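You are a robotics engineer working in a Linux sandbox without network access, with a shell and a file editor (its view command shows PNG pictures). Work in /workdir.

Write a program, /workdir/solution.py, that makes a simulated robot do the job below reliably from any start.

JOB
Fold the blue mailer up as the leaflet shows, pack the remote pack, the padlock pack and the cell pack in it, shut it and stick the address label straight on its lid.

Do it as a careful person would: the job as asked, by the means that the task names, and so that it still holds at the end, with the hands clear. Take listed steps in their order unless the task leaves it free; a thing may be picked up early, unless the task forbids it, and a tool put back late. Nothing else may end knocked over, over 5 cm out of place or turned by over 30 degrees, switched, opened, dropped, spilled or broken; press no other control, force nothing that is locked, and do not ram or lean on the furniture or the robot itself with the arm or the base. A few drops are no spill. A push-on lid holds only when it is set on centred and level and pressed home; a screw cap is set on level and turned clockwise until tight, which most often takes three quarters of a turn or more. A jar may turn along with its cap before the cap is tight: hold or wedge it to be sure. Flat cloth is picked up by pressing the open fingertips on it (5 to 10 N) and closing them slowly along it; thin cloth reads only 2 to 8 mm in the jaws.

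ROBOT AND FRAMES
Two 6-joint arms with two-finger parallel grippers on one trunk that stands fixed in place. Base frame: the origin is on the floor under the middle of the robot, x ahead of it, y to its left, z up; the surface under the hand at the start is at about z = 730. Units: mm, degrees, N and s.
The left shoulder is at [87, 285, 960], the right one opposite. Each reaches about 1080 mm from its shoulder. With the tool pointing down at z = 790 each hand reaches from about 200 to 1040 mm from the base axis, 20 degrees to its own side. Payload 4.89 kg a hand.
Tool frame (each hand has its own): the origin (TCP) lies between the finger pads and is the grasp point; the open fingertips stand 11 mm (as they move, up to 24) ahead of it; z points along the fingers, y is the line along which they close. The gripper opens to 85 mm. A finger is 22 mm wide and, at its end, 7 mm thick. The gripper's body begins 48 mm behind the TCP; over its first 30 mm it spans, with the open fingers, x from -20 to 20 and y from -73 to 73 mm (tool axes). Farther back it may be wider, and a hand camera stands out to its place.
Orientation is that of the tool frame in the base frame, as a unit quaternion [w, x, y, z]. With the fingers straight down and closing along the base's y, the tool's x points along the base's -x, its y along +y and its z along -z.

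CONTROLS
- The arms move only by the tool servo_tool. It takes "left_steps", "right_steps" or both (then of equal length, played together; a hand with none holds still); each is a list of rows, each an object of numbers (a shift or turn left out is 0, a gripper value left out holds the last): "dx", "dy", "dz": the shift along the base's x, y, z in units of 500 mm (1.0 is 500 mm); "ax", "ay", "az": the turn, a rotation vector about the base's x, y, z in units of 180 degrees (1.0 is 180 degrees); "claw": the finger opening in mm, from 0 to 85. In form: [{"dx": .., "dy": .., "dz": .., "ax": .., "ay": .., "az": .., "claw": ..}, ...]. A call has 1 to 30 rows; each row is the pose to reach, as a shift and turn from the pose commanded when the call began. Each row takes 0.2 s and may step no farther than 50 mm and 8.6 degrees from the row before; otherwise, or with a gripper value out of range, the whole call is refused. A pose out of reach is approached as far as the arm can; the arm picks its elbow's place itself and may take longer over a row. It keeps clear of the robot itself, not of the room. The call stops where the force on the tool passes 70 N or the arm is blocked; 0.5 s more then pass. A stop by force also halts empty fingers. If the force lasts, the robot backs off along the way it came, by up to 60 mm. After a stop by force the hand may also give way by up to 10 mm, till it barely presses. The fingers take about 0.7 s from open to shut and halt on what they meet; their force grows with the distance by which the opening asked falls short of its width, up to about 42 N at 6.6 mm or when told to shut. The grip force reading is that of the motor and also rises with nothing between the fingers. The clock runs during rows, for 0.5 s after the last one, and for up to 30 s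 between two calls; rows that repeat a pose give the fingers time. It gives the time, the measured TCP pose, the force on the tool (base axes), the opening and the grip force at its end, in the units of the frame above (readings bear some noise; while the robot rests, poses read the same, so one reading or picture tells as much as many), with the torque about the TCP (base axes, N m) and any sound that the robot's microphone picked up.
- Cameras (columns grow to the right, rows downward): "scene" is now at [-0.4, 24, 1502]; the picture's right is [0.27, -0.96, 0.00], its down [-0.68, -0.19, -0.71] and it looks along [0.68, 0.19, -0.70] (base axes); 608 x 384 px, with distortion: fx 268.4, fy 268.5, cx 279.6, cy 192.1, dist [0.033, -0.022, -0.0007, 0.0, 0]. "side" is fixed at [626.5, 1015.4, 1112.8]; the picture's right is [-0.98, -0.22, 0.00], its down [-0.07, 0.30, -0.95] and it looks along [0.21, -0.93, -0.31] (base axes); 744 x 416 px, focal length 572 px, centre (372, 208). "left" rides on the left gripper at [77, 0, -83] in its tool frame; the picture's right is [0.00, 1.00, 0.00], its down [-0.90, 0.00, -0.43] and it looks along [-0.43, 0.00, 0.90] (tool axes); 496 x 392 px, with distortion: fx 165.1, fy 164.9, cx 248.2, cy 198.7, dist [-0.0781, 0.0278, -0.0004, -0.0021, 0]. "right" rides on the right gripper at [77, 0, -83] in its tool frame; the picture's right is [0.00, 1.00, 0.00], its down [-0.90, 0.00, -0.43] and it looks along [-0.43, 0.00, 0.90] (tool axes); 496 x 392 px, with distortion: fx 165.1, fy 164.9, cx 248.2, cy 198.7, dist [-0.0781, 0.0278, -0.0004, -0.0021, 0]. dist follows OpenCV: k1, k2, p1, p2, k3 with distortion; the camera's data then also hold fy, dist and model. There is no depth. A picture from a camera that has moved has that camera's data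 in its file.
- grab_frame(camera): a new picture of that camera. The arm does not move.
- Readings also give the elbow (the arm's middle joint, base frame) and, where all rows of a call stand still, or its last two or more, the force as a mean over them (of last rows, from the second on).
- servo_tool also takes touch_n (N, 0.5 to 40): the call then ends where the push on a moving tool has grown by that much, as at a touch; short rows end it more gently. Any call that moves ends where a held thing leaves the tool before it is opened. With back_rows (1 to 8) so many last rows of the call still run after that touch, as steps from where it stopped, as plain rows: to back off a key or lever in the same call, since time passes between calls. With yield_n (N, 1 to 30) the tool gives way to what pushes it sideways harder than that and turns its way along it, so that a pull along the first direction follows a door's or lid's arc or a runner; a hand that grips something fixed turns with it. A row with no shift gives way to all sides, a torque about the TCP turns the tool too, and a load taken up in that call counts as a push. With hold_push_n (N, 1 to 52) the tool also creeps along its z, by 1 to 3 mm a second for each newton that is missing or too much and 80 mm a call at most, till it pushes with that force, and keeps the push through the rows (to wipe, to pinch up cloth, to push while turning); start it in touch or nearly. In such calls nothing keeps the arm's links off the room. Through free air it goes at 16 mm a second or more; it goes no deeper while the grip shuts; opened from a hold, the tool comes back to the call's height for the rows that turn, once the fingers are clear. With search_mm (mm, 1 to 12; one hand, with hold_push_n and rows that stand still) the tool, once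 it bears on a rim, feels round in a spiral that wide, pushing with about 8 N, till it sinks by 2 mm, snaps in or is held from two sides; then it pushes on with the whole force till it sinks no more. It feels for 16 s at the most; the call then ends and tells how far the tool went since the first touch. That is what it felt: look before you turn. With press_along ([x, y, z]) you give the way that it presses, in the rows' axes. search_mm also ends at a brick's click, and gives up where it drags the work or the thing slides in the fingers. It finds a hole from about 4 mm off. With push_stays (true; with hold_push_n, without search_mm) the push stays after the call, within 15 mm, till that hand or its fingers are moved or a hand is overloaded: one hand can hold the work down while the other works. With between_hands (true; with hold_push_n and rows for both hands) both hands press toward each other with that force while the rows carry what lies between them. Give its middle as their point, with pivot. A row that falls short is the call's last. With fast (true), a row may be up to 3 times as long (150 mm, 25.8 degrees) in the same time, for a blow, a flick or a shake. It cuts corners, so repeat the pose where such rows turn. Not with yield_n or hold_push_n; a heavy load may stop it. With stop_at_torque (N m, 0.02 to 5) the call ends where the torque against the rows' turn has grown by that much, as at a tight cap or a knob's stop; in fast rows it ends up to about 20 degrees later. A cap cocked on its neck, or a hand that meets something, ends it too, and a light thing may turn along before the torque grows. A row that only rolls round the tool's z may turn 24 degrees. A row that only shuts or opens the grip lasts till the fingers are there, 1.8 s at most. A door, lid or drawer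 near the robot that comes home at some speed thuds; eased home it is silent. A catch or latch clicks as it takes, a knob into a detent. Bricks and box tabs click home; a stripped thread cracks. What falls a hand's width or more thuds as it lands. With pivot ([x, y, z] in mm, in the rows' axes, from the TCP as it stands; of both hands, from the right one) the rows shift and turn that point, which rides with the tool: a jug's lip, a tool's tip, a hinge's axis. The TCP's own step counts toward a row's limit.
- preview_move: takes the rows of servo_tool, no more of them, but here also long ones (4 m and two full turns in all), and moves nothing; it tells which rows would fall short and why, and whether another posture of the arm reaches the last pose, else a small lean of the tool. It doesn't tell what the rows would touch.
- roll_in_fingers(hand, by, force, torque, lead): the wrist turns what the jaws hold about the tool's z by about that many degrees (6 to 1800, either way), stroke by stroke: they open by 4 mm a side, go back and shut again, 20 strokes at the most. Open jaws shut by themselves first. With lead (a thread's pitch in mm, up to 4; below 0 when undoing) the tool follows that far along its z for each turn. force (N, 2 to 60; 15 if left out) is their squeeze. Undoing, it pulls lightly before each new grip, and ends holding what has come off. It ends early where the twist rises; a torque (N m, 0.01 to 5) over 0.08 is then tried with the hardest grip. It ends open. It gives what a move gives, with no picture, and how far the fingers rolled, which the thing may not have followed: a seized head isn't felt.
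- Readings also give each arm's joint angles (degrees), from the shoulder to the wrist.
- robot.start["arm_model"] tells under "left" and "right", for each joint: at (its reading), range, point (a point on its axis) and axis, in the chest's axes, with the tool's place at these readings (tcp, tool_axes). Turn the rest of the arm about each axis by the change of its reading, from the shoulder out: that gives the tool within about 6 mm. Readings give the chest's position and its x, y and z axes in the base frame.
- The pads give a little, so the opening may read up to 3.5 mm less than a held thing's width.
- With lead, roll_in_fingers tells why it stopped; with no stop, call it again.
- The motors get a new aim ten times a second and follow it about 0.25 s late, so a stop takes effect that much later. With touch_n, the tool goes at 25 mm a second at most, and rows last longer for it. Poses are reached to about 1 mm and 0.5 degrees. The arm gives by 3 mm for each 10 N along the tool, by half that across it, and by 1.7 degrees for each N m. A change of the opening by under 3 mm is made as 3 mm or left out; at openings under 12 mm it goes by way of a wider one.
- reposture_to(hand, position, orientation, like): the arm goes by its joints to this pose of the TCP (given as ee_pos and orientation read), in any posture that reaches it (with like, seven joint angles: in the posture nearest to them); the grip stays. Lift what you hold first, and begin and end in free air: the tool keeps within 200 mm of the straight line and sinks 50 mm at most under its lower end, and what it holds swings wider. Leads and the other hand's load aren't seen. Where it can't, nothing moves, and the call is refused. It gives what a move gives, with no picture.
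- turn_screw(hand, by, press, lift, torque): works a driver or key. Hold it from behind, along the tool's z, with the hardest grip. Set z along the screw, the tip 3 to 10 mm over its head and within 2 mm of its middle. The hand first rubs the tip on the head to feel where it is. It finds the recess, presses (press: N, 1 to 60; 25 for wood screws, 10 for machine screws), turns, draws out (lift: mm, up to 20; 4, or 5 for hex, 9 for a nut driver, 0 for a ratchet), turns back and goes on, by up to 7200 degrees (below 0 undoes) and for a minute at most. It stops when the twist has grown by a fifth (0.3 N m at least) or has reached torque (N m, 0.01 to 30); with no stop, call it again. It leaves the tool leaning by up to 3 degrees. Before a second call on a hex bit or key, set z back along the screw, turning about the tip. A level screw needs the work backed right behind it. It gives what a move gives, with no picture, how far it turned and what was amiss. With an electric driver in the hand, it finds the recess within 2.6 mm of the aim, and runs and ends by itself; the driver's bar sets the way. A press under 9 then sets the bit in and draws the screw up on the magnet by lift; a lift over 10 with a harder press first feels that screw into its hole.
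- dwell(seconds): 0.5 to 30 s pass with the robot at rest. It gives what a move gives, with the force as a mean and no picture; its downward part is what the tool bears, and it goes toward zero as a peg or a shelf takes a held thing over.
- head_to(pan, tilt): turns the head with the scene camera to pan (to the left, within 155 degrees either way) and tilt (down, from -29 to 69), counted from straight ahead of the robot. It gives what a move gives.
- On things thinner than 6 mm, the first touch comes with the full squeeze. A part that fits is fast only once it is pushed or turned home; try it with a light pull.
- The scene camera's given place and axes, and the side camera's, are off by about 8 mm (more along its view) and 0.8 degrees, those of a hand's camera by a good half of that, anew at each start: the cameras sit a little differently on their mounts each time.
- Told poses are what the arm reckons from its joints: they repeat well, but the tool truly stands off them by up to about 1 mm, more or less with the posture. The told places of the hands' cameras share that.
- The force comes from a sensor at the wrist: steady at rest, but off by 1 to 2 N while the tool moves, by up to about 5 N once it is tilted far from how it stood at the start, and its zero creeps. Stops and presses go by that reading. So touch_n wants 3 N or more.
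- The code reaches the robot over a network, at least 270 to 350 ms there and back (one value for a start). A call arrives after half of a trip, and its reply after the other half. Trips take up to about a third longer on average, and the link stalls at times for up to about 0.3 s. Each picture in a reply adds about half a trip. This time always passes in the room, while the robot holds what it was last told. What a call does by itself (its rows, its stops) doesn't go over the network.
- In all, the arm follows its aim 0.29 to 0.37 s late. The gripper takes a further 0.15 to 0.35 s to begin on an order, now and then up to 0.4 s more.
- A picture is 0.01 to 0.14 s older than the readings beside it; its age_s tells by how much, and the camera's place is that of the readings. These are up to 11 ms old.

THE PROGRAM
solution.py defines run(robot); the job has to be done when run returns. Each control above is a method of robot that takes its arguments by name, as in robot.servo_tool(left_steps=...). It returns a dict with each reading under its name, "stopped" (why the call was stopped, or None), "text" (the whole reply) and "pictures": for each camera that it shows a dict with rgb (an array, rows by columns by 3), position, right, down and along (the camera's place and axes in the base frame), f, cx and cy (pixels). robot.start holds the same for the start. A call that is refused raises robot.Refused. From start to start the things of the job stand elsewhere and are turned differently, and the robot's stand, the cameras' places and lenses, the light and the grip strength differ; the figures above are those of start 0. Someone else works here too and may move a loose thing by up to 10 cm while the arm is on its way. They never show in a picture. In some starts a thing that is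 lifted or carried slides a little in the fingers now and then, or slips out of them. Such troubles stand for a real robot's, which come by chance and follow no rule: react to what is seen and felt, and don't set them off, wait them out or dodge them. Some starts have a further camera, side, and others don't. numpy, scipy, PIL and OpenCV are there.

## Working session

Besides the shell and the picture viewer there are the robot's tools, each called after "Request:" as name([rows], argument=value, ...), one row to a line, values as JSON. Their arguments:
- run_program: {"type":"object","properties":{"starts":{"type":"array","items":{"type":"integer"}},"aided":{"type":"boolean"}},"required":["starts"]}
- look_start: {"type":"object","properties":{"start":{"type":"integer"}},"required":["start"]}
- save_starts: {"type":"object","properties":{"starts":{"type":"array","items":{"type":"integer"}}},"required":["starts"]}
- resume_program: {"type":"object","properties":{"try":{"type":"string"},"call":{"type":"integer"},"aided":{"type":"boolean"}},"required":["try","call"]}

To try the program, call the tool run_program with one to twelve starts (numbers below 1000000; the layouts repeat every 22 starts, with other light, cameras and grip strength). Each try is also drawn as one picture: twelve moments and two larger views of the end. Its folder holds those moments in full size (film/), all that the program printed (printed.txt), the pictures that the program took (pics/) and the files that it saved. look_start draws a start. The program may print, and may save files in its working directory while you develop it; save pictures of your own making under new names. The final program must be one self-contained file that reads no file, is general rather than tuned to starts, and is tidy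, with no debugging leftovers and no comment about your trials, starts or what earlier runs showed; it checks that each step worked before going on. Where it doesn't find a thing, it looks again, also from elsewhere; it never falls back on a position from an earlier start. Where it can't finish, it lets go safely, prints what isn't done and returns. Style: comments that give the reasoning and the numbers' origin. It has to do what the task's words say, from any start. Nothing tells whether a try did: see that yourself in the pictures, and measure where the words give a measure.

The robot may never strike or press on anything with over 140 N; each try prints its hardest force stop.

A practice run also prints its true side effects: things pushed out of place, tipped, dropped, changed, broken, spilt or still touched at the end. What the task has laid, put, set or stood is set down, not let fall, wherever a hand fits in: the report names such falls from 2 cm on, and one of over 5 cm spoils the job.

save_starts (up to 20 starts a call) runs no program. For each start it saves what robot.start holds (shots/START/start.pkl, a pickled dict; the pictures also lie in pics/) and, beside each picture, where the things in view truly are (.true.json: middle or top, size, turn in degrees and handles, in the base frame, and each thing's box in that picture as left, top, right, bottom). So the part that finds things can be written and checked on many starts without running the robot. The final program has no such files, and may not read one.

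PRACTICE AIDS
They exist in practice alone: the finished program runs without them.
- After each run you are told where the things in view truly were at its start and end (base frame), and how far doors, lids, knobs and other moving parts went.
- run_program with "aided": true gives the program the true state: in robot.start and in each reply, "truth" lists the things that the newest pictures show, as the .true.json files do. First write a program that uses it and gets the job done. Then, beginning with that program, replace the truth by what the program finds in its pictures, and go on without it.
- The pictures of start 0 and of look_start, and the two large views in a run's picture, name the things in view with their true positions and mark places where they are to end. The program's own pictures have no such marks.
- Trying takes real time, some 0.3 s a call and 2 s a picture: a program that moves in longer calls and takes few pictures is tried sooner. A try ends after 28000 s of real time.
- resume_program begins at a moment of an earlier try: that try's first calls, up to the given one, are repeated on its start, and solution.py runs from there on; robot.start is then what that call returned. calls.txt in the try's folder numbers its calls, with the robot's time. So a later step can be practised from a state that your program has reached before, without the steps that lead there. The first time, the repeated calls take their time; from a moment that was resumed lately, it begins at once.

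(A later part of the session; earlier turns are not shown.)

```bash
cd /workdir; cat p/2_vision.py
```

```text
# ---------------------------------------------------------------- seeing

MOUNT_SPREAD = [4, 4, 8, .5, .5, .5]    # the task's figures for a hand camera's error (mm, degrees)


def sample(image, xy):
    """Bilinear look-up at an array of (column, row) places; places off the picture give NaN."""
    flat = np.float32(xy).reshape(-1, 2)
    n = len(flat)
    flat = np.resize(flat, (n // 1024 + 1, 1024, 2))       # remap takes no very long rows
    out = cv2.remap(image, flat, None, cv2.INTER_LINEAR, borderMode=cv2.BORDER_CONSTANT, borderValue=(np.nan,) * 4)
    return out.reshape(-1, *image.shape[2:])[:n].reshape(xy.shape[:-1] + image.shape[2:])


class View:
    """One picture. `mount` is the error of the camera's told place (mm, degrees; camera axes)."""

    def __init__(self, camera, picture, mount):
        self.camera, self.mount = camera, mount
        self.rgb = np.float32(picture['rgb'])
        self.told = vec(*picture['position']), np.array([picture[k] for k in ('right', 'down', 'along')], float).T
        self.focal = vec(picture['f'], picture.get('fy', picture['f']))
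        self.centre = vec(picture['cx'], picture['cy'])
        self.dist = picture.get('dist', [0] * 5)
        self.bright = self.rgb.max(axis=2)
        # A hand's own fingers fill its picture from 11 degrees under the middle on.
        self.fingers_row = self.centre[1] + .2 * self.focal[1] if camera in NAME.values() else np.inf

    def pose(self):
        p, R = self.told
        return p + R @ self.mount[:3], R @ Rotation.from_rotvec(np.radians(self.mount[3:])).as_matrix()

    def project(self, points):
        p, R = self.pose()
        q = (points - p) @ R
        x, y = (q[..., k] / np.maximum(q[..., 2], 1) for k in (0, 1))
        k1, k2, p1, p2, k3 = self.dist
        r2 = np.minimum(x * x + y * y, 6)                   # the lens model only holds within the picture
        g = 1 + r2 * (k1 + r2 * (k2 + r2 * k3))
        return np.stack([x * g + 2 * p1 * x * y + p2 * (r2 + 2 * x * x),
                         y * g + p1 * (r2 + 2 * y * y) + 2 * p2 * x * y], -1) * self.focal + self.centre

    def at(self, image, points):
        """The image's values where these points show, NaN where they don't."""
        xy = self.project(points)
        xy[xy[..., 1] > self.fingers_row] = -9
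        return sample(image, xy)

    def mask(self, faces):
        """Where these faces would show."""
        mask = np.zeros(self.bright.shape, np.uint8)
        for face, R, p in faces:
            xy = self.project(face.outline @ R.T + p + self.skin(face, R, p))
            cv2.fillPoly(mask, [np.int32(np.clip(xy, -4000, 4000) * 16)], 1, shift=4)
        return np.float32(mask)

    def skin(self, face, R, p):
        """From a board's middle to the side of it that the camera sees (its cut edges aren't blue)."""
        return R[:, 2] * np.sign(R[:, 2] @ (self.told[0] - p)) * face.thick / 2

    def rim_points(self, faces):
        return np.vstack([face.points @ R.T + p + self.skin(face, R, p) for face, R, p in faces])

    def silhouette(self, faces):
        """Which rim points lie on the outline in this picture, their pixels and the outward normals there."""
        points = self.rim_points(faces)
        xy = self.project(points)
        tangent = self.project(points + np.vstack([face.along @ R.T for face, R, _ in faces])) - xy
        normal = tangent[:, ::-1] * (1, -1) / np.maximum(np.linalg.norm(tangent, axis=1), 1e-6)[:, None]
        mask = self.mask(faces)
        ahead, behind = (sum(sample(mask, xy + k * d * normal) for d in (1.7, 3, 4.5)) / 3 for k in (1, -1))
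        index = np.flatnonzero((np.minimum(ahead, behind) < .1) & (np.maximum(ahead, behind) > .7))
        # Rims that show one behind the other are one edge: keep the outermost point in each 3 px square.
        index = index[np.argsort(-np.abs(ahead - behind)[index] + sample(mask, xy[index]), kind='stable')]
        index = np.sort(index[np.unique(xy[index] // 3, axis=0, return_index=True)[1]])
        return index, xy[index], (normal * np.sign(behind - ahead)[:, None])[index]


def steps_near(view, shade, xy, normal, reach, dim):
    """For each outline point, the nearest strong drop of `shade` along its normal: offsets (px) and
    whether one was found. A drop to less than `dim` of the brightness is a black gripper in front
    of the thing, not its edge."""
    t = np.arange(-reach - 3, reach + 3.1, .5)
    line = xy[:, None] + t[:, None] * normal[:, None]
    level, bright = np.nan_to_num(sample(shade, line), nan=.5), np.nan_to_num(sample(view.bright, line))
    drop = level[:, 3:-9] - level[:, 9:-3]
    best = np.argmax(drop * (1 - .4 * np.abs(t[6:-6]) / reach), axis=1)
    rows = np.arange(len(xy))[:, None]
    window = level[rows, best[:, None] + np.arange(13)]
    inner, outer = window[:, :2].mean(axis=1), window[:, -2:].mean(axis=1)
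    # The area under the normalised profile places the edge to a fraction of a pixel.
    filled = np.clip((window[:, 2:-2] - outer[:, None]) / np.maximum(inner - outer, 1e-3)[:, None], 0, 1)
    offset = t[best + 6] + (filled.sum(axis=1) - 4.5) * .5
    light = bright[rows, best[:, None] + vec(0, 12).astype(int)]
    return offset, (inner - outer > .35) & (inner > .6) & (light[:, 1] > dim * light[:, 0])


def fit(shape, state, views, shades, spread, mounts=(), reaches=(8, 5, 3, 2, 2), dim=.62):
    """Refine a state till the shape's outline lies on the edges in the views.

    shades: one picture per view that is about 1 on the thing and 0 off it. spread: the keys of the state
    that are free, with how far each may be off. mounts: camera mount errors to refine along with it.
    Returns the state and the share of the outline that met an edge within a pixel."""
    keys, start = list(spread), dict(state)
    # The last unknown is how much blur and glare swell the thing on all sides (px).
    sigma = np.r_[[spread[k] for k in keys], MOUNT_SPREAD * len(mounts), .5]
    prior = np.r_[[start.get(k, 0) for k in keys], np.zeros(6 * len(mounts) + 1)]
    x = np.r_[prior[:len(keys)], np.ravel(mounts), 0]

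    def apply(x):
        for i, mount in enumerate(mounts):
            mount[:] = x[len(keys) + 6 * i:][:6]
        return {**start, **dict(zip(keys, x))}

    share = 0.0
    for reach in reaches:
        faces, marks, total = shape.faces(apply(x)), [], 0
        for view, shade in zip(views, shades):
            index, xy, normal = view.silhouette(faces)
            offset, found = steps_near(view, shade, xy, normal, reach, dim)
            marks.append((view, index[found], (xy + offset[:, None] * normal)[found], normal[found]))
            total += len(index)

        def misses(x):
            faces = shape.faces(apply(x))
            return np.concatenate([((view.project(view.rim_points(faces)[index]) - edge) * normal).sum(axis=1)
                                   for view, index, edge, normal in marks]) + x[-1]

        miss = misses(x)
        if len(miss) < 12:
            return apply(x), 0.0
        slope = np.stack([(misses(x + .05 * e) - miss) / .05 for e in np.eye(len(x))], axis=1)
        step = np.zeros(len(x))
        for _ in range(6):
            # Cauchy weights drop false edges; neighbouring points err together, hence only a quarter each.
            weight = .25 / (1 + ((miss + slope @ step) / (.3 * reach)) ** 2) ** 2
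            step = -np.linalg.solve(slope.T @ (slope * weight[:, None]) + np.diag(sigma ** -2.),
                                    slope.T @ (weight * miss) + (x - prior) / sigma ** 2)
        x = x + step
        share = np.sum(np.abs(miss + slope @ step) < 1) / total
    return apply(x), share


def search(shape, state, views, shades, radius, turns):
    """The best place within `radius` mm of the state and at one of these turns from it: where the shade is
    high just inside the outline and low just outside it. Returns the state and that contrast (0 to 1)."""
    pitch = max(3, radius / 20)
    grid = np.arange(-radius, radius + 1, pitch)
    shifts = np.stack([*np.meshgrid(grid, grid), np.zeros((len(grid),) * 2)], -1).reshape(-1, 1, 3)
    shades = [cv2.GaussianBlur(np.clip(shade, 0, 1), (0, 0), 1) for shade in shades]
    best = -1, state
    for turn in turns:
        turned = {**state, 'yaw': state['yaw'] + turn}
        faces, score, count = shape.faces(turned), np.zeros(len(shifts)), 1
        for view, shade in zip(views, shades):
            index, _, normal = view.silhouette(faces)
            every = len(index) // 70 + 1
            if len(index):
                xy = view.project(view.rim_points(faces)[index[::every]] + shifts)
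                gap = normal[::every] * (2 + pitch / 3)
                score += np.nansum(sample(shade, xy - gap) - sample(shade, xy + gap), axis=1)
                count += len(gap)
        k = np.argmax(score)
        if score[k] / count > best[0]:
            best = score[k] / count, {**turned, 'x': state['x'] + shifts[k, 0, 0], 'y': state['y'] + shifts[k, 0, 1]}
    return best[1], best[0]


def gauge(state, view, shade, crease, angles):
    """The state with that one of the crease's angles at which the mailer covers the most blue and the least
    else. The black grippers count for neither."""
    evidence = np.where(view.bright > 45, np.clip(shade, 0, 1) - .5, 0)
    tries = [{**state, crease: angle} for angle in angles]
    # Where blue shows against blue the picture tells nothing, and a pixel's worth per degree keeps the old angle.
    return max(tries, key=lambda t: (view.mask(MAILER.faces(t)) * evidence).sum() - .5 * abs(t[crease] - state[crease]))


def blueness(view):
    """About 1 on the mailer, whether lit or shaded, and 0 on the table; the table is warm and the board is
    the only large cold thing."""
    tint = (view.rgb[..., 2] - view.rgb[..., 0]) / (cv2.GaussianBlur(view.bright, (0, 0), 2) + 15)
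    return np.float32((tint + .2) / .62)


def relative_colours(view, table):
    """The picture divided by the table's colour in it, which takes out the light's cast and strength."""
    seen = view.at(view.rgb, table.cells[::6, ::6]).reshape(-1, 3)
    seen = seen[np.isfinite(seen[:, 0])]
    wood = seen[(seen[:, 0] > 60) & (seen[:, 2] < .85 * seen[:, 0])]
    if len(wood) < 20:
        raise Trouble('no table in the picture')
    return cv2.split(view.rgb / np.median(wood, axis=0))


def shade_of(colour, view, table):
    """About 1 on a thing of this colour and 0 elsewhere. Against the table's (1, 1, 1), white paper reads
    about (1.1, 1.3, 1.8), the yellow pack (1.1, 1.1, 0.5) and the green one (0.4, 1.0, 0.7)."""
    r, g, b = relative_colours(view, table)
    level = cv2.GaussianBlur(g, (0, 0), 1.5) + .1
    green = (g - r - 2 * np.maximum(b - g, 0)) / level / .45
    # In glare the yellow pack burns out in red and green alike, which the redder table does not.
    red8, green8, blue8 = cv2.split(view.rgb)
    burnt = np.clip(np.minimum.reduce([(red8 - 230) / 10, (green8 - red8 + 17) / 14, (green8 - blue8 - 15) / 20]), 0, 1)
    shade = {'white': np.minimum((b - r) / level / .35, (r - .4) / .6), 'green': green,
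             'yellow': np.maximum((g - b) / level / .3 - 2 * np.maximum(green - .35, 0), burnt)}[colour]
    return np.float32(np.clip(shade, 0, 1.5))


def disc(radius):
    return cv2.getStructuringElement(cv2.MORPH_ELLIPSE, (2 * int(radius) + 1,) * 2)


class Table:
    """The table seen from above, in cells of 2 mm: its front edge and what lies on it."""

    CELL = 2.0

    def __init__(self, views, blank):
        self.edge, self.yaw = self.front_edge(views, blank)
        self.frame = Frame(dict(x=self.edge, y=blank['y'], yaw=self.yaw))
        # As deep as the arms reach, and wide enough for everything that lies round the blank.
        self.u, self.v = np.arange(0, 470, self.CELL), np.arange(-720, 420, self.CELL)
        u, v = np.meshgrid(self.u, self.v, indexing='ij')
        self.cells = np.stack([u, v, 0 * u], -1) @ self.frame.R.T + self.frame.p

    @staticmethod
    def front_edge(views, blank):
        """The line in front of the blank's middle at which the yellow of the top ends: its x and its turn."""
        x, y = np.meshgrid(np.arange(blank['x'] - 260, blank['x'] - 30), np.arange(-330, 300, 6.), indexing='ij')
        best = -np.inf, None
        for yaw in np.arange(-8, 8.1, .5):
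            points = np.stack([x - y * sind(yaw), y + blank['y'], 0 * x + TABLE], -1)
            yellow = np.array([view.at(view.rgb[..., 1] - view.rgb[..., 2], points) for view in views])
            rise = np.nan_to_num(np.clip(yellow[:, 6:] - yellow[:, :-6], -25, 25))
            # The mailer's own rim is such a rise too; leave out whatever is blue.
            rise[np.nan_to_num(np.minimum(yellow[:, 6:], yellow[:, :-6])) < -3] = 0
            score = cv2.GaussianBlur(rise.sum(axis=(0, 2))[:, None], (0, 0), 2).ravel()
            if score.max() > best[0]:
                best = score.max(), (x[np.argmax(score) + 3, 0], yaw)
        return best[1]

    def from_above(self, images, views, height=0):
        """Each image's values over the cells, raised to this height."""
        return np.array([view.at(image, self.cells + (0, 0, height)) for image, view in zip(images, views)])

    def map(self, views, known):
        """Mark what is on the table besides the known (shape, state) things: `low` wherever the steepest view
        shows no bare wood, `tall` where that patch is wider than a lead's plug. A grey case lit by the table
        has the wood's hue at a third of its brightness, so deep shadow has to count as a thing too."""
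        images = []
        for view in views:
            r, g, b = (cv2.GaussianBlur(c, (0, 0), .7) for c in relative_colours(view, self))
            # Sunlit wood burns out, first in red and then in green; white paper would by then be burnt in blue too.
            g = np.where((view.rgb[..., 1] > 248) & (view.rgb[..., 2] < 238), np.maximum(g, b), g)
            r = np.where(view.rgb[..., 0] > 248, np.maximum(r, g), r)
            dark = np.maximum(.45, .7 * cv2.morphologyEx(g, cv2.MORPH_CLOSE, disc(3)))      # or a thin dark line
            other = np.float32((np.abs(b - r) > .22 * g) | (np.abs(g - r) > .17 * g) | (g < dark))
            other[cv2.dilate(view.mask([f for shape, state in known for f in shape.faces(state)]), disc(3)) > 0] = -9
            images.append(other)
        values = self.from_above(images, views)
        slant = np.array([np.linalg.norm(self.cells - view.told[0], axis=2) / (view.told[0][2] - TABLE)
                          for view in views])
        steepest = np.take_along_axis(values, np.argmin(np.where(values >= 0, slant, 99), axis=0)[None], axis=0)[0]
        unseen = np.isnan(values).all(axis=0)
        self.low = (steepest > .45) | unseen
        solid = cv2.morphologyEx(np.uint8(self.low), cv2.MORPH_CLOSE, disc(4 / self.CELL))
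        self.tall = cv2.morphologyEx(solid, cv2.MORPH_OPEN, disc(16 / self.CELL)) > 0

    def under(self, shape, state, margin=0):
        """The cells that a thing covers, and so many mm round it."""
        mask = np.zeros(self.cells.shape[:2], np.uint8)
        for face, R, p in shape.faces(state):
            cv2.fillPoly(mask, [np.int32(np.round(self.index(face.outline @ R.T + p)[:, ::-1]))], 1)
        return cv2.dilate(mask, disc(margin / self.CELL)) > 0

    def index(self, points):
        return (((points - self.frame.p) @ self.frame.R)[..., :2] - (self.u[0], self.v[0])) / self.CELL

    def distance(self, mask, points):
        """How far each point is, seen from above, from the nearest marked cell."""
        field = np.minimum(cv2.distanceTransform(np.uint8(~mask), cv2.DIST_L2, 3), 1000) * self.CELL
        i, j = np.moveaxis(np.int32(np.clip(np.round(self.index(points)), 0, vec(*mask.shape) - 1)), -1, 0)
        return field[i, j]

    def find(self, block, colour, views, lifted=0):
        """Where on the whole table a block of this colour lies: its state and how sure that is (0 to 1)."""
        values = self.from_above([np.minimum(shade_of(colour, view, self), 1) for view in views], views,
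                                 lifted + block.size[2])
        top = np.nansum(values, axis=0) / np.maximum(np.isfinite(values).sum(axis=0), 1.5)
        # Blobs of about a pack's size; cables and plugs are too thin and the leaflet is too wide.
        blobs = cv2.GaussianBlur(top, (0, 0), 13 / self.CELL) - cv2.GaussianBlur(top, (0, 0), 45 / self.CELL)
        tries = []
        while len(tries) < 8 and not any(sure > .75 for _, sure in tries):
            spot = self.cells[np.unravel_index(np.argmax(blobs), blobs.shape)]
            blobs[np.linalg.norm(self.cells - spot, axis=2) < 45] = -1
            tries.append(self.locate(block, colour, views, dict(x=spot[0], y=spot[1], z=lifted, yaw=0), 21))
        return max(tries, key=lambda t: t[1])

    def locate(self, block, colour, views, state, radius):
        """The block's state within `radius` mm of this one, at any turn, and how sure that is (0 to 1)."""
        middle = placed(state)[1]
        views = [view for view in views if np.isfinite(view.at(view.bright, middle))]
        views = sorted(views, key=lambda view: np.linalg.norm(view.told[0] - middle))[:3]
        if not views:
            return state, 0.0
        # Closing by 10 mm fills in the print and the barcode sticker and leaves the outline as it is.
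        shades = [cv2.morphologyEx(shade_of(colour, view, self), cv2.MORPH_CLOSE,
                                   disc(1 + 10 * view.focal[0] / ((middle - view.told[0]) @ view.told[1][:, 2])))
                  for view in views]
        state, _ = search(block, state, views, shades, radius, range(-90, 90, 10))
        # Glare pales a colour, so take the thing's own level as 1.
        shades = [shade / np.float32(np.clip(np.percentile(np.r_[shade[view.mask(block.faces(state)) > 0], 0], 60),
                                             .5, 1.5)) for view, shade in zip(views, shades)]
        # The sides may be too dark to show their colour, so the top alone is tried as well.
        length, width, height = block.size
        lifted = state.get('z', 0)
        tries = [fit(shape, {**state, 'z': z}, views, shades, dict(x=15, y=15, yaw=15), reaches=(5, 3, 2, 2), dim=0)
                 for shape, z in ((block, lifted), (Block(length, width, 0), lifted + height))]
        state, share = max(tries, key=lambda t: t[1])
        return {**state, 'z': lifted, 'yaw': wrap(state['yaw'], 180)}, share


PACKS = {'remote pack': (Block(76, 46, 18), 'white'),       # sizes measured on the things
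         'padlock pack': (Block(58, 40, 17), 'yellow'),
         'cell pack': (Block(54, 36, 16), 'green')}
LABEL = Block(44, 89, 0)
FEEDER = 76.0       # height at which the feeder offers the label
```

```bash
cd /workdir; cat p/1_geo.py p/3_motion.py; ls runs/060_start128 runs/060_start129; cat runs/060_start128/printed.txt runs/060_start129/printed.txt
```

```text
"""Fold the blue mailer, put the three packs in it, shut it and stick the address label on its lid.

Seeing: the outlines of the mailer (a tree of hinged panels), the packs and the label are fitted to the colour edges
in the hand cameras' pictures. Moving: every pose is written in the frame of the thing that it works on. Each step
begins with a look and ends with a check by eye, ear or the jaws' opening; a step that fails is begun again.

Units are mm, degrees, N and s. Sizes were measured on the things, and the angles to which the creases are bent come
from how this board springs back.
"""
import re
from contextlib import contextmanager, suppress
from itertools import product

import cv2
import numpy as np
from scipy.spatial.transform import Rotation

# ---------------------------------------------------------------- geometry

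TABLE = 730.0                       # height of the table top, from the task
DOWN = np.diag([-1.0, 1.0, -1.0])   # fingers down, closing along y, camera on the robot's side
MIRROR = np.diag([1.0, -1.0, 1.0])
LEFT, RIGHT = 1, -1                 # a hand, or a side of the mailer, by the sign of its y
FRONT, BACK = -1, 1
NAME = {LEFT: 'left', RIGHT: 'right'}


class Trouble(Exception):
    """A step that did not work."""


def vec(*x):
    return np.array(x, float)


def sind(a):
    return np.sin(np.radians(a))


def cosd(a):
    return np.cos(np.radians(a))


def heading(a):
    return vec(cosd(a), sind(a))


def bearing(d):
    return np.degrees(np.arctan2(d[1], d[0]))


def wrap(a, period=360):
    return (a + period / 2) % period - period / 2


def rx(a):
    return np.array([[1, 0, 0], [0, cosd(a), -sind(a)], [0, sind(a), cosd(a)]])


def ry(a):
    return np.array([[cosd(a), 0, sind(a)], [0, 1, 0], [-sind(a), 0, cosd(a)]])


def rz(a):
    return np.array([[cosd(a), -sind(a), 0], [sind(a), cosd(a), 0], [0, 0, 1]])


def pointing(z, x):
    """The tool orientation with the fingers along z and the camera's side toward x."""
    z = vec(*z) / np.linalg.norm(z)
    x = vec(*x) - z * (z @ vec(*x))
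    x /= np.linalg.norm(x)
    return np.c_[x, np.cross(z, x), z]


def rectangle(u0, u1, v0, v1):
    return [(u0, v0), (u1, v0), (u1, v1), (u0, v1)]


def rim(corners, pitch=6):
    """Points along a polygon's edges (clear of its corners) and the edges' directions."""
    corners = np.array(corners, float)
    points, along = [], []
    for a, b in zip(corners, np.roll(corners, -1, axis=0)):
        length = np.linalg.norm(b - a)
        n = max(1, int(round(length / pitch)))
        points += [a + (b - a) * (k + .5) / n for k in range(n)]
        along += [(b - a) / length] * n
    return np.array(points), np.array(along)


class Face:
    """A flat piece of a thing, in its own plane z = 0; it is `thick` thick."""

    def __init__(self, corners, thick=0.0, pitch=6):
        corners = np.c_[np.array(corners, float), np.zeros(len(corners))]
        self.thick = thick
        self.points, self.along = rim(corners, pitch)
        # Edges are drawn in short pieces because the lens bends them.
        self.outline = np.vstack([np.linspace(a, b, int(np.linalg.norm(b - a) / 20) + 1, endpoint=False)
                                  for a, b in zip(corners, np.roll(corners, -1, axis=0))])


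def placed(state):
    """Rotation and origin of a thing from its state (a dict with x, y, yaw and perhaps z, roll, pitch)."""
    return (rz(state['yaw']) @ ry(state.get('pitch', 0)) @ rx(state.get('roll', 0)),
            vec(state['x'], state['y'], TABLE + state.get('z', 0)))


class Block:
    """A cuboid that stands on its state's place, its length along its own x."""

    def __init__(self, length, width, height):
        self.size = length, width, height
        a, b = length / 2, width / 2
        self.parts = [(Face(rectangle(-a, a, -b, b), pitch=3), np.eye(3), vec(0, 0, height))]
        if height > 1:
            for k in (1, -1):
                self.parts += [(Face(rectangle(-a, a, 0, height), pitch=3), rx(90), vec(0, k * b, 0)),
                               (Face(rectangle(-b, b, 0, height), pitch=3), rz(90) @ rx(90), vec(k * a, 0, 0))]

    def faces(self, state):
        R, p = placed(state)
        return [(face, R @ Q, p + R @ q) for face, Q, q in self.parts]


# The mailer's own frame: u from the front wall toward the lid, v to the left, w up from the table,
# the origin under the middle of the bottom. All sizes were measured on the flat blank.
BOARD = 3.0          # thickness; creases lie in the middle of it
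HALF_U = 51.4        # front and back creases
HALF_V = 93.4        # side creases
EAR_V = 89.8         # ear creases
WING_V = 81.8        # wing creases
WALL = 62.4          # height of the walls above their creases
STRIP = 6.6          # width of the strip between outer and inner side wall
LID = 99.0           # from the lid's crease to the tuck's


class Mailer:
    """The blank as a tree of panels. A state holds each crease's angle under the panel's name."""

    def __init__(self):
        self.panels = []
        self.add('bottom', None, (0, 0), None, rectangle(-HALF_U, HALF_U, -HALF_V, HALF_V))
        self.add('front', 'bottom', (-HALF_U, 0), ry,
                 [(0, -EAR_V), (0, EAR_V), (-62, EAR_V), (-62, 9), (-52, 6), (-52, -6), (-62, -9), (-62, -EAR_V)])
        self.add('back', 'bottom', (HALF_U, 0), lambda a: ry(-a), rectangle(0, WALL, -EAR_V, EAR_V))
        self.add('lid', 'back', (WALL, 0), lambda a: ry(-a), rectangle(0, LID, -WING_V, WING_V))
        self.add('tuck', 'lid', (LID, 0), lambda a: ry(-a),
                 [(0, -77), (40, -77), (53, -71), (59, -57), (59, 57), (53, 71), (40, 77), (0, 77)])
        for s in (LEFT, RIGHT):
            def side(name, parent, at, corners, s=s):
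                self.add((name, s), parent, (0, s * at), lambda a: rx(s * a), [(u, s * v) for u, v in corners])
            ear = [(3.6, 0), (3.2, 42), (5, 46), (43, 46), (58.2, 22), (58.5, 0)]
            side('front ear', 'front', EAR_V, [(-u, v) for u, v in ear])
            side('back ear', 'back', EAR_V, ear)
            side('wing', 'lid', WING_V, [(2, 0), (5, 14), (14, 29), (28, 43), (46.5, 53.5), (76, 53.5), (95, 0)])
            side('outer', 'bottom', HALF_V, rectangle(-52.5, 52.5, 0, 63))
            side('strip', ('outer', s), 63, rectangle(-48.7, 48.7, 0, STRIP))
            side('inner', ('strip', s), STRIP, [(-48.7, 0), (48.7, 0), (45, 61.2), (-45, 61.2)])

    def add(self, name, parent, at, hinge, corners):
        self.panels.append((name, parent, vec(*at, 0), hinge, Face(corners, BOARD)))

    def faces(self, state):
        R, p = placed(state)
        frames = {'bottom': (R, p + R[:, 2] * BOARD / 2)}
        for name, parent, at, hinge, _ in self.panels[1:]:
            R, p = frames[parent]
            frames[name] = R @ hinge(state.get(name, 0)), p + R @ at
        return [(face, *frames[name]) for name, _, _, _, face in self.panels]


MAILER = Mailer()


# ---------------------------------------------------------------- moving

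def tip_ahead(opening):
    """How far the fingertips' ends stand ahead of the TCP: they swing on a 57.5 mm link, from 11 mm when
    open to 24 mm when shut."""
    return np.sqrt(57.5 ** 2 - (opening / 2 - 5.5) ** 2) - 33


class Frame:
    """A thing's frame. Moves are written for a left side; with side=RIGHT they come out mirrored."""

    def __init__(self, state, side=LEFT):
        self.R, self.p = placed(state)
        self.flip = np.eye(3) if side == LEFT else MIRROR

    def tip(self, place, R, opening, at=(0, 0, 0)):
        """The pose (TCP, orientation, opening) that puts the point `at` at this place; `at` counts in
        tool axes from the middle between the fingertips' ends."""
        R = self.R @ self.flip @ R @ self.flip
        at = self.flip @ vec(*at) + vec(0, 0, tip_ahead(opening))
        return self.p + self.R @ self.flip @ vec(*place) - R @ at, R, opening

    def local(self, points):
        return (points - self.p) @ self.R @ self.flip

    def state(self, u, v, yaw=0):
        """The state of a thing that lies at this place in the frame."""
        x, y, _ = self.p + self.R @ self.flip @ vec(u, v, 0)
        return dict(x=x, y=y, yaw=bearing(self.R[:, 0]) + yaw)


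ROOM = Frame(dict(x=0, y=0, yaw=0))     # base axes, with heights counted from the table


def apart(a, b):
    """How far two states differ, in mm at 100 mm from their middle."""
    return np.hypot(a['x'] - b['x'], a['y'] - b['y']) + 100 * abs(np.radians(wrap(a['yaw'] - b['yaw'])))


def sliding(a, b, n=6, share=1.0):
    """n states along a straight slide from a on, for this share of the way to b."""
    return [{**a, **{k: a[k] + (b[k] - a[k]) * f for k in ('x', 'y', 'yaw')}} for f in np.linspace(0, share, n)]


def span(first, last, pitch):
    """Even steps from first to last, both included, at most `pitch` apart."""
    return np.linspace(first, last, int(np.ceil(abs(last - first) / pitch)) + 1)


def hand_points(pose):
    """Points on the outside of a hand: fingers, their links, the body and the camera."""
    p, R, opening = pose
    half, ends = opening / 2, tip_ahead(opening)
    edge = ((11, half + 7, ends), (11, half + 7, ends - 18), (14, half + 31, ends - 37), (14, 63 + half / 4, -65),
            (30, 30, -80), (35, 35, -180))
    edge = np.vstack([np.linspace(a, b, 4) for a, b in zip(edge, edge[1:])])
    camera = list(product((55, 80, 103), (-21, 0, 21), (-75, -100)))
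    return np.vstack([edge * (k, j, 1) for k, j in product((1, -1), (1, 0, -1))] + [camera]) @ R.T + p


def lean_and_turn(R):
    """An orientation as a lean from straight down and a turn about the fingers. Going evenly in these
    keeps the hand from sagging between two poses and its last joint from winding up."""
    axis = np.cross((0, 0, -1), R[:, 2])
    lean = axis / max(np.linalg.norm(axis), 1e-9) * np.arctan2(np.linalg.norm(axis), -R[2, 2])
    rest = Rotation.from_rotvec(-lean).as_matrix() @ R @ DOWN
    return np.r_[lean[:2], np.arctan2(rest[1, 0], rest[0, 0])]


def orientation(e):
    return Rotation.from_rotvec((e[0], e[1], 0)).as_matrix() @ rz(np.degrees(e[2])) @ DOWN


def angle_between(Ra, Rb):
    return np.degrees(np.arccos(np.clip((np.trace(Ra @ Rb.T) - 1) / 2, -1, 1)))


def between(a, b, n):
    """n poses that lead from pose a to pose b."""
    ea, eb = lean_and_turn(a[1]), lean_and_turn(b[1])
    return [(a[0] + (b[0] - a[0]) * f, orientation(ea + (eb - ea) * f), b[2]) for f in np.arange(1, n + 1) / n]


def rows_needed(a, b, step, turn):
    way = [a] + between(a, b, 8)
    angle = 8 * max(angle_between(p[1], q[1]) for p, q in zip(way, way[1:]))
    return int(max(1, np.ceil(np.linalg.norm(b[0] - a[0]) / step), np.ceil(angle / turn)))


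def as_row(pose, origin):
    shift = (pose[0] - origin[0]) / 500
    turn = Rotation.from_matrix(pose[1] @ origin[1].T).as_rotvec() / np.pi
    return dict(zip(('dx', 'dy', 'dz', 'ax', 'ay', 'az', 'claw'), map(float, (*shift, *turn, pose[2]))))


class Arms:
    """The two hands, moved through absolute poses."""

    def __init__(self, robot):
        self.robot, self.reply, self.clicks = robot, robot.start, 0
        self.aim = {hand: (*self.measured(hand), float(np.clip(self.width(hand), 0, 85))) for hand in NAME}
        self.mounts = {'left': np.zeros(6), 'right': np.zeros(6), 'scene': np.zeros(6)}

    def measured(self, hand):
        w, x, y, z = self.reply[NAME[hand] + '_orientation']
        return vec(*self.reply[NAME[hand] + '_ee_pos']), Rotation.from_quat([x, y, z, w]).as_matrix()

    def width(self, hand):
        return self.reply[NAME[hand] + '_grip_width']

    def force(self, hand):
        return vec(*self.reply[NAME[hand] + '_contact_force'])

    def tip(self, hand):
        p, R = self.measured(hand)
        return p + R[:, 2] * tip_ahead(np.clip(self.width(hand), 0, 85))

    def note(self, reply):
        self.reply = reply
        self.clicks += 'click' in reply['text']

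    def resync(self, hands):
        for hand in hands:
            self.aim[hand] = (*self.measured(hand), self.aim[hand][2])

    def move(self, hand, way, other=None, step=45, turn=8, wait=0, loaded=False, **options):
        """Lead a hand through a pose or a list of poses, and the other hand with it if given. A row lasts
        0.2 s and goes at most `step` mm and `turn` degrees; the last pose is held for `wait` more rows.
        Returns whether an asked-for touch ended the move."""
        ways = {h: [w] if isinstance(w, tuple) else list(w) for h, w in ((hand, way), (-hand, other)) if w}
        rows = {h: [self.aim[h]] for h in ways}
        for k in range(max(map(len, ways.values()))):
            goal = {h: w[min(k, len(w) - 1)] for h, w in ways.items()}
            n = max(rows_needed(rows[h][-1], goal[h], step, turn) for h in ways)
            for h in ways:
                rows[h] += between(rows[h][-1], goal[h], n)
        rows = {h: r[1:] + r[-1:] * wait for h, r in rows.items()}
        while rows[hand]:
            steps = {NAME[h] + '_steps': [as_row(pose, self.aim[h]) for pose in r[:30]] for h, r in rows.items()}
            self.note(self.robot.servo_tool(**steps, **options))
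            done, stopped = len(rows[hand][:30]), self.reply['stopped']
            if stopped:
                done = min(done, int((re.findall(r'row (\d+)', stopped) or [done])[0]))
            for h in rows:
                self.aim[h] = rows[h][done - 1]
            if 'out of reach' in self.reply['text']:
                self.resync(NAME if stopped else rows)
                raise Trouble('a pose was out of reach')
            if 'hold_push_n' in options:
                self.resync(rows)
            if not stopped:
                rows = {h: r[done:] for h, r in rows.items()}
                continue
            self.resync(NAME)       # a stop puts both hands' aims where they stand
            if 'left the tool' not in stopped:
                if 'touch_n' in options:
                    return True
                raise Trouble(stopped)
            if loaded:
                raise Trouble(f'something slipped out of the {NAME[hand]} hand')
            # Board that bends away between the jaws also counts as having left them; the steps judge that
            # by the opening and by eye. So go on, from where the hands are.
            rows = {h: between(self.aim[h], r[done - 1], 2) + r[done:] for h, r in rows.items()}
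        return False

    def reaches(self, hand, poses):
        """Whether the hand could go through these poses, turning to the first the way that `move` would."""
        rows = [as_row(pose, self.aim[hand]) for pose in between(self.aim[hand], poses[0], 3) + poses[1:]]
        return 'fall short' not in self.robot.preview_move(**{NAME[hand] + '_steps': rows})['text']

    def lift_off(self, hand, pose):
        """End a press. The arm gave under it, so only in free air does it show where the robot aims the hand."""
        self.move(hand, pose, wait=2)
        self.resync([hand])

    def grip(self, hand, opening, wait=2):
        """Change only the opening."""
        self.move(hand, (*self.aim[hand][:2], opening), wait=wait)

    def dwell(self, seconds):
        self.note(self.robot.dwell(seconds=seconds))

    def view(self, hand):
        camera = NAME.get(hand, 'scene')
        return View(camera, self.robot.grab_frame(camera=camera)['pictures'][camera], self.mounts[camera])
runs/060_start128:
calls.txt
film
film.png
pics
printed.txt
solution.py

runs/060_start129:
calls.txt
film
film.png
pics
printed.txt
solution.py
Could not clear the work place: the packs could not be cleared out of the way.
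Could not clear the work place: the packs could not be cleared out of the way.
Could not clear the work place: the packs could not be cleared out of the way.
Could not clear the work place: the packs could not be cleared out of the way.
Could not clear the work place: the packs could not be cleared out of the way.
Could not clear the work place: the packs could not be cleared out of the way.
Could not clear the work place: the packs could not be cleared out of the way.
Could not clear the work place: the packs could not be cleared out of the way.
Not done: clear the work place; raise the back and front walls; fold the right side; fold the left side; pack the remote pack; pack the padlock pack; pack the cell pack; fold the tuck and the wings; shut the lid; lay the label on the lid; press the label down
Could not clear the work place: the fingers came down on something beside the cell pack.
Could not pack the cell pack: the cell pack was not found.
Could not pack the cell pack: the cell pack was not found.
Could not pack the cell pack: the cell pack was not found.
Could not pack the cell pack: the cell pack was not found.
Could not pack the cell pack: the cell pack was not found.
Could not pack the cell pack: the cell pack was not found.
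Could not pack the cell pack: the cell pack was not found.
Could not pack the cell pack: the cell pack was not found.
Not done: pack the cell pack; fold the tuck and the wings; shut the lid; lay the label on the lid; press the label down
```

```bash
cd /workdir; cat w/vt.py; cat w/dev.py; cat w/build; head -c 600 runs/060_start129/calls.txt; echo; grep -n grab runs/060_start129/calls.txt | head -60; ls runs/060_start129/pics | head -80
```

```text
import sys,json,glob,time; import numpy as np,cv2
np.set_printoptions(precision=2,suppress=True,linewidth=200)
for f in sorted(glob.glob('/workdir/p/[0-9]*.py')): exec(open(f).read())
def pic(f):
    c=json.load(open(f.replace('.png','.json'))); c['rgb']=cv2.imread(f)[:,:,::-1].copy(); return c
def truth(n):
    T={}
    for f in glob.glob(f'/workdir/shots/{n%22}/pics/*.true.json'):
        d=json.load(open(f)); d=d if isinstance(d,list) else d['things']
        for t in d: T[t['name']]=t
    return T
def overlay(view,things,k=2):
    im=cv2.resize(np.uint8(view.rgb)[:,:,::-1],None,fx=k,fy=k,interpolation=cv2.INTER_CUBIC)
    for shape,state in things:
        i,xy,n=view.silhouette(shape.faces(state))
        for p in xy: cv2.circle(im,(int((p[0]+.5)*k),int((p[1]+.5)*k)),1,(0,0,255),-1)
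    return im
def sheet(I,cols,f='/workdir/w/m.jpg'):
    h=max(i.shape[0] for i in I); w=max(i.shape[1] for i in I)
    I=[cv2.copyMakeBorder(i,0,h-i.shape[0],0,w-i.shape[1],0) for i in I]; I=I+[I[0]*0]*(-len(I)%cols)
    cv2.imwrite(f,np.vstack([np.hstack(I[i:i+cols]) for i in range(0,len(I),cols)]))
fs=lambda s:' '.join(f'{k if isinstance(k,str) else k[0]+"LR"[k[1]<0]}={v:.1f}' for k,v in s.items())
import pickle
def survey(n):
    V,T=pickle.load(open(f'/workdir/runs/030_start{n}/views.pk','rb')); M={'left':np.zeros(6),'right':np.zeros(6)}
    return [(t,View(c,p,M[c])) for t,c,p in V],T,M
SV=(3,7,10,11,14,17,19,21)

def crop(v,shape,st,k=4,r=45):
    c=v.project(placed(st)[1]+(0,0,8)); im=overlay(v,[(shape,st)],k); return cv2.getRectSubPix(im,(2*r*k,int(1.5*r*k)),tuple(map(float,(c+.5)*k)))

def pics(run):
    calls=[int(l.split()[0]) for l in open(f'/workdir/runs/{run}/calls.txt') if 'grab_frame' in l]
    F=sorted((f for f in glob.glob(f'/workdir/runs/{run}/pics/*.png') if not f.split('/')[-1].startswith('000')),key=lambda f:int(f.split('/')[-1].split('_')[0]))
    return dict(zip(calls[::-1],F[::-1]))
def looks(run):
    P=pics(run); out={}
    for f in sorted(glob.glob(f'/workdir/runs/{run}/look*.pk')):
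        n=int(re.findall(r'(\d+)\.pk',f)[0]); state,cam,mount,loose,tr=pickle.load(open(f,'rb')); out[n]=(View(cam,pic(P[n]),mount),state,loose,tr)
    return out
def boxcrop(v,st,k=3,w=210,h=170,things=None):
    xy=v.project(v.rim_points(MAILER.faces(st))); c=(xy.min(0)+xy.max(0))/2
    return cv2.getRectSubPix(overlay(v,things if things is not None else [(MAILER,st)],k),(w*k,h*k),tuple(map(float,(c+.5)*k)))
def table_of(run):
    D,n,T,A=pickle.load(open(f'/workdir/runs/{run}/state1.pk','rb')); t=D[0]['table']; tb=Table.__new__(Table); tb.__dict__.update(t); tb.frame=Frame(t['frame']); return tb
def sees(run):
    P=pics(run); out={}
    for f in sorted(glob.glob(f'/workdir/runs/{run}/see*.pk')):
        n=int(re.findall(r'(\d+)\.pk',f)[0]); name,state,cam,mount,radius,tr=pickle.load(open(f,'rb')); out[n]=(name,View(cam,pic(P[n]),mount),state,radius,tr)
    return out


# ======== DEV ONLY
import sys as _sys, os as _os, pickle as _pk, traceback as _tb
FINE=()
_SH={'left':'L','right':'R','front':'f','back':'b','ear':'E','wall':'','outer':'O','inner':'I','top':'T','lid':'lid','wing':'W','flap':''}
def _log(s): open('log.txt','a').write(s.replace('-0,','0,').replace('-0)','0)')+'\n')
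def _V(v): return '('+','.join(f'{x:.0f}' for x in v)+')'
def _key(n):
    w=n.split()[2:]; s={'left':LEFT,'right':RIGHT}.get(w[0])
    if s is None: return w[0]
    w=' '.join(w[1:]); return ({'outer wall':'outer','inner wall':'inner','wall top':'strip','lid wing':'wing'}.get(w,w),s)
def _ks(k): return k if isinstance(k,str) else 'LR'[k[1]<0]+''.join(x[0] for x in k[0].split())
class _Spy:
    def __init__(s,robot):
        s.r=robot; s.start=robot.start; s.Refused=robot.Refused; s.n=0; s.T={}; s.A={}; s.upd(robot.start); s.old={}; s.job=None; s.last=robot.start
    def upd(s,r):
        if 'truth' in r: s.fresh={_key(t['name']) for t in r['truth'] if 'now' in t and t['name'].startswith('blue')}
        for t in r.get('truth',[]):
            if 'now' in t:
                if t['name'].startswith('blue'): s.A[_key(t['name'])]=t['now']
            else: s.T[t['name']]=t
    def box(s):
        m=s.T.get('blue mailer')
        return m and dict(x=m['centre'][0],y=m['centre'][1],yaw=wrap(m['yaw']+90))
    def where(s):
        f=_sys._getframe(2); out=[]
        while f:
            if type(f.f_locals.get('self')).__name__ in('Scene','Folding','Packing','Labelling'): out.append(f'{f.f_code.co_name}{f.f_lineno-f.f_code.co_firstlineno}')
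            f=f.f_back
        return out[0] if out else ''
    def __getattr__(s,name):
        def call(**kw):
            r=getattr(s.r,name)(**kw); s.n+=1; s.upd(r)
            if name=='grab_frame': s.pic=s.n
            if name in('grab_frame','preview_move'): return r
            s.last=r; b=s.job and (s.job[0].box); F=Frame(dict(x=b['x'],y=b['y'],yaw=b['yaw'])) if b else ROOM; o=f'#{s.n} {s.where()}'
            for h in NAME:
                w,x,y,z=r[NAME[h]+'_orientation']; W=r[NAME[h]+'_grip_width']; f=vec(*r[NAME[h]+'_contact_force'])
                tip=vec(*r[NAME[h]+'_ee_pos'])+Rotation.from_quat([x,y,z,w]).as_matrix()[:,2]*tip_ahead(np.clip(W,0,85))
                if NAME[h]+'_steps' in kw: o+=f" {'LR'[h<0]}{_V(F.local(tip))}w{W:.0f}"
                if np.linalg.norm(f)>4.5: o+=f" F{'LR'[h<0]}{_V(f@F.R)}"
            if r.get('stopped'): o+=' STOP:'+re.sub(r'stopped |; the commanded.*|\(\w+ hand\)','',r['stopped'])[:70]
            for l in r['text'].split('\n'):
                if any(k in l for k in('sound','heard','short','click','reach')): o+=' |'+l[:150]
            now={_ks(k):v for k,v in s.A.items()}; m=s.T.get('blue mailer')
            if m:
                now['M']=np.r_[F.local(vec(*m['centre'])),wrap(m['yaw']+90-bearing(F.R[:,0])),m['tilt']]
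                for n,k in(('remote pack','rem'),('padlock pack','pad'),('cell pack','cell'),('address label','lab')):
                    t=s.T.get(n)
                    if t: now[k]=np.r_[t['centre'],t['yaw'],t['tilt']]
                if np.max(np.abs(v-s.old.get(k,0*v)))>=(.3 if k in FINE else 2):
                    s.old[k]=v
                    if k in('rem','pad','cell','lab'): v=np.r_[F.local(v[:3]),wrap(v[3]+90-bearing(F.R[:,0]),180),v[4]]
                    o+=f' {k}={v:.{int(k in FINE)}f}' if np.isscalar(v) else f' {k}{_V(v)}'
            if hasattr(type(s.r),'report'): o+=s.r.report()
            _log(o); return r
        return call
_measure=Scene.measure
def _spy_measure(state,view,shade,loose):
    got,share=_measure(state,view,shade,loose); b=SPY.box()
    if getattr(SPY,'seen',0)!=SPY.pic: _pk.dump((state,view.camera,view.mount.copy(),loose,b and {**b,**SPY.A}),open(f'look{SPY.pic:03d}.pk','wb'))
    o=f'  look#{SPY.pic}{"b"*(getattr(SPY,"seen",0)==SPY.pic)} {share:.2f}'; SPY.seen=SPY.pic
    if b:
        o+=f" err({got['x']-b['x']:.1f},{got['y']-b['y']:.1f},{got['yaw']-b['yaw']:.1f})"+''.join(f' {_ks(k)}={got[k]:.0f}/{SPY.A.get(k,-999):.0f}'+'?'*(k not in SPY.fresh) for k in loose)
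        if CHEAT and (share<.4 or apart(got,b)>6): got={**got,**b}; share=.9; o+=' CHEAT'
    else: o+=f" ({got['x']:.1f},{got['y']:.1f},{got['yaw']:.1f})"+''.join(f' {_ks(k)}={got[k]:.0f}' for k in loose)
    _log(o); return got,share
Scene.measure=staticmethod(_spy_measure)
_locate=Table.locate
def _spy_locate(self,block,colour,views,state,radius):
    got,sure=_locate(self,block,colour,views,state,radius)
    if _sys._getframe(1).f_code.co_name!='find' or type(_sys._getframe(1).f_locals['self']).__name__!='Table':
        n='address label' if block is LABEL else next(k for k,v in PACKS.items() if v[0] is block); t=SPY.T.get(n); o=f'  see#{SPY.pic} {n[:3]} {sure:.2f}'
        if t:
            b=dict(x=t['centre'][0],y=t['centre'][1],yaw=wrap(t['yaw']+90,180)); e=(got['x']-b['x'],got['y']-b['y'],wrap(got['yaw']-b['yaw'],180)); o+=' err(%.1f,%.1f,%.1f)'%e
            _pk.dump((n,state,views[0].camera,views[0].mount.copy(),radius,b),open(f'see{SPY.pic:03d}.pk','wb'))
            if CHEAT and (sure<.5 or np.abs(e).max()>5): got={**got,**b}; sure=1; o+=' CHEAT'
        _log(o)
    return got,sure
Table.locate=_spy_locate
_plan=plan
def plan(*job):
    if RESUME:
        D,SPY.n,SPY.T,SPY.A=_pk.load(open(RESUME[0],'rb'))
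        job[0].arms.mounts.update(D.pop()); aim=D.pop(); job[0].arms.aim=aim
        for o,d in zip(job,D):
            if 'table' in d and d['table']: t=Table.__new__(Table); t.__dict__.update(d['table']); t.frame=Frame(t.frame); d['table']=t
            o.__dict__.update(d)
    SPY.job=job; out=[]
    if globals().get('CUSTOM'):
        SPY.n=globals().get('CALL',SPY.n); SPY.upd(SPY.start); job[0].arms.resync(NAME)
        def custom():
            try: CUSTOM(*job)
            except Exception as e: _log('EXC '+repr(e)+' @ '+' < '.join(f'{f.name}:{f.lineno}' for f in _tb.extract_tb(e.__traceback__)[:0:-1][:4]))
            job[0].let_go=lambda:None
        return [('custom',custom)]
    for k,(what,step) in enumerate(_plan(*job)):
        def logged(k=k,what=what,step=step):
            D=[{a:b for a,b in o.__dict__.items() if a not in('scene','arms','folding')} for o in job]
            if D[0]['table']: t=D[0]['table']; D[0]['table']={**t.__dict__,'frame':dict(x=t.frame.p[0],y=t.frame.p[1],yaw=t.yaw)}
            try: _os.path.exists(f'state{k}.pk') or _pk.dump((D+[job[0].arms.aim,job[0].arms.mounts],SPY.n,SPY.T,SPY.A),open(f'state{k}.pk','wb'))
            except Exception as e: _log(f'no state: {e}')
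            _log(f"== {k} {what} after call {SPY.n} t={SPY.last['time_s']:.0f}")
            try: step()
            except Exception as e: _log('EXC '+repr(e)+' @ '+' < '.join(f'{f.name}:{f.lineno}' for f in _tb.extract_tb(e.__traceback__)[:0:-1][:4])); raise
        if (not RESUME or k>=RESUME[1]) and k<=UPTO: out.append((what,logged))
    return out
_run=run
def run(robot):
    global SPY
    SPY=_Spy(robot); _run(SPY); _log(f"== end call {SPY.n} t={SPY.last['time_s']:.0f}")
#!/bin/bash
# w/build -> final ; w/build dev "CHEAT=1;UPTO=99;RESUME=None" -> with logging
cd /workdir; cat p/[0-9]*.py > solution.py
if [ "$1" = dev ]; then cat w/dev.py >> solution.py; echo "CHEAT=0;UPTO=99;RESUME=None" >> solution.py; echo "$2" >> solution.py; fi
python -m pyflakes solution.py 2>/dev/null | head; python -c "import ast;ast.parse(open('solution.py').read())"
1 2.2 s servo_tool
2 5.4 s servo_tool
3 5.7 s grab_frame
4 8.6 s servo_tool
5 9.0 s grab_frame
6 11.9 s servo_tool
7 12.2 s grab_frame
8 15.1 s servo_tool
9 15.4 s grab_frame
10 17.4 s servo_tool
11 20.9 s servo_tool
12 21.2 s grab_frame
13 24.1 s servo_tool
14 24.4 s grab_frame
15 27.3 s servo_tool
16 27.6 s grab_frame
17 31.1 s servo_tool
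18 31.4 s grab_frame
19 33.8 s servo_tool
20 34.1 s grab_frame
21 36.5 s preview_move
22 36.8 s preview_move
23 37.2 s preview_move
24 37.5 s preview_move
25 37.8 s preview_move
26 38.1 s preview_move
27 38.5 s preview_move
28 38.8 s preview_move
29 39.1 s 
3:3 5.7 s grab_frame
5:5 9.0 s grab_frame
7:7 12.2 s grab_frame
9:9 15.4 s grab_frame
12:12 21.2 s grab_frame
14:14 24.4 s grab_frame
16:16 27.6 s grab_frame
18:18 31.4 s grab_frame
20:20 34.1 s grab_frame
35:35 45.3 s grab_frame
58:58 75.2 s grab_frame
90:90 108.3 s grab_frame
114:114 139.3 s grab_frame
131:131 167.8 s grab_frame
143:143 179.2 s grab_frame
159:159 207.2 s grab_frame
170:170 232.9 s grab_frame
182:182 267.6 s grab_frame
193:193 293.6 s grab_frame
199:199 307.9 s grab_frame
201:201 309.8 s grab_frame
206:206 321.1 s grab_frame
214:214 340.5 s grab_frame
221:221 356.4 s grab_frame
257:257 437.6 s grab_frame
259:259 439.6 s grab_frame
264:264 448.2 s grab_frame
272:272 467.9 s grab_frame
300:300 522.9 s grab_frame
302:302 524.7 s grab_frame
305:305 528.5 s grab_frame
312:312 542.1 s grab_frame
319:319 557.4 s grab_frame
325:325 567.1 s grab_frame
331:331 576.3 s grab_frame
334:334 579.9 s grab_frame
337:337 583.7 s grab_frame
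344:344 597.2 s grab_frame
351:351 612.6 s grab_frame
357:357 622.4 s grab_frame
363:363 632.1 s grab_frame
366:366 635.6 s grab_frame
369:369 640.6 s grab_frame
372:372 645.6 s grab_frame
375:375 649.8 s grab_frame
378:378 655.9 s grab_frame
381:381 663.3 s grab_frame
383:383 666.0 s grab_frame
385:385 669.3 s grab_frame
387:387 671.9 s grab_frame
389:389 676.5 s grab_frame
391:391 680.1 s grab_frame
397:397 692.9 s grab_frame
400:400 697.8 s grab_frame
403:403 702.8 s grab_frame
406:406 707.0 s grab_frame
409:409 713.0 s grab_frame
412:412 721.3 s grab_frame
414:414 724.8 s grab_frame
416:416 728.0 s grab_frame
000_left.json
000_left.png
000_right.json
000_right.png
000_scene.json
000_scene.png
000_side.json
000_side.png
004_left.json
004_left.png
006_left.json
006_left.png
009_left.json
009_left.png
011_left.json
011_left.png
015_right.json
015_right.png
018_right.json
018_right.png
020_right.json
020_right.png
023_right.json
023_right.png
025_right.json
025_right.png
042_right.json
042_right.png
070_right.json
070_right.png
108_left.json
108_left.png
136_right.json
136_right.png
155_right.json
155_right.png
169_right.json
169_right.png
187_left.json
187_left.png
200_left.json
200_left.png
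214_right.json
214_right.png
227_right.json
227_right.png
234_right.json
234_right.png
236_right.json
236_right.png
241_right.json
241_right.png
250_right.json
250_right.png
258_right.json
258_right.png
298_right.json
298_right.png
300_left.json
300_left.png
305_left.json
305_left.png
314_left.json
314_left.png
344_left.json
344_left.png
346_left.json
346_left.png
349_right.json
349_right.png
357_left.json
357_left.png
364_right.json
364_right.png
371_right.json
371_right.png
377_right.json
377_right.png
380_left.json
380_left.png
```

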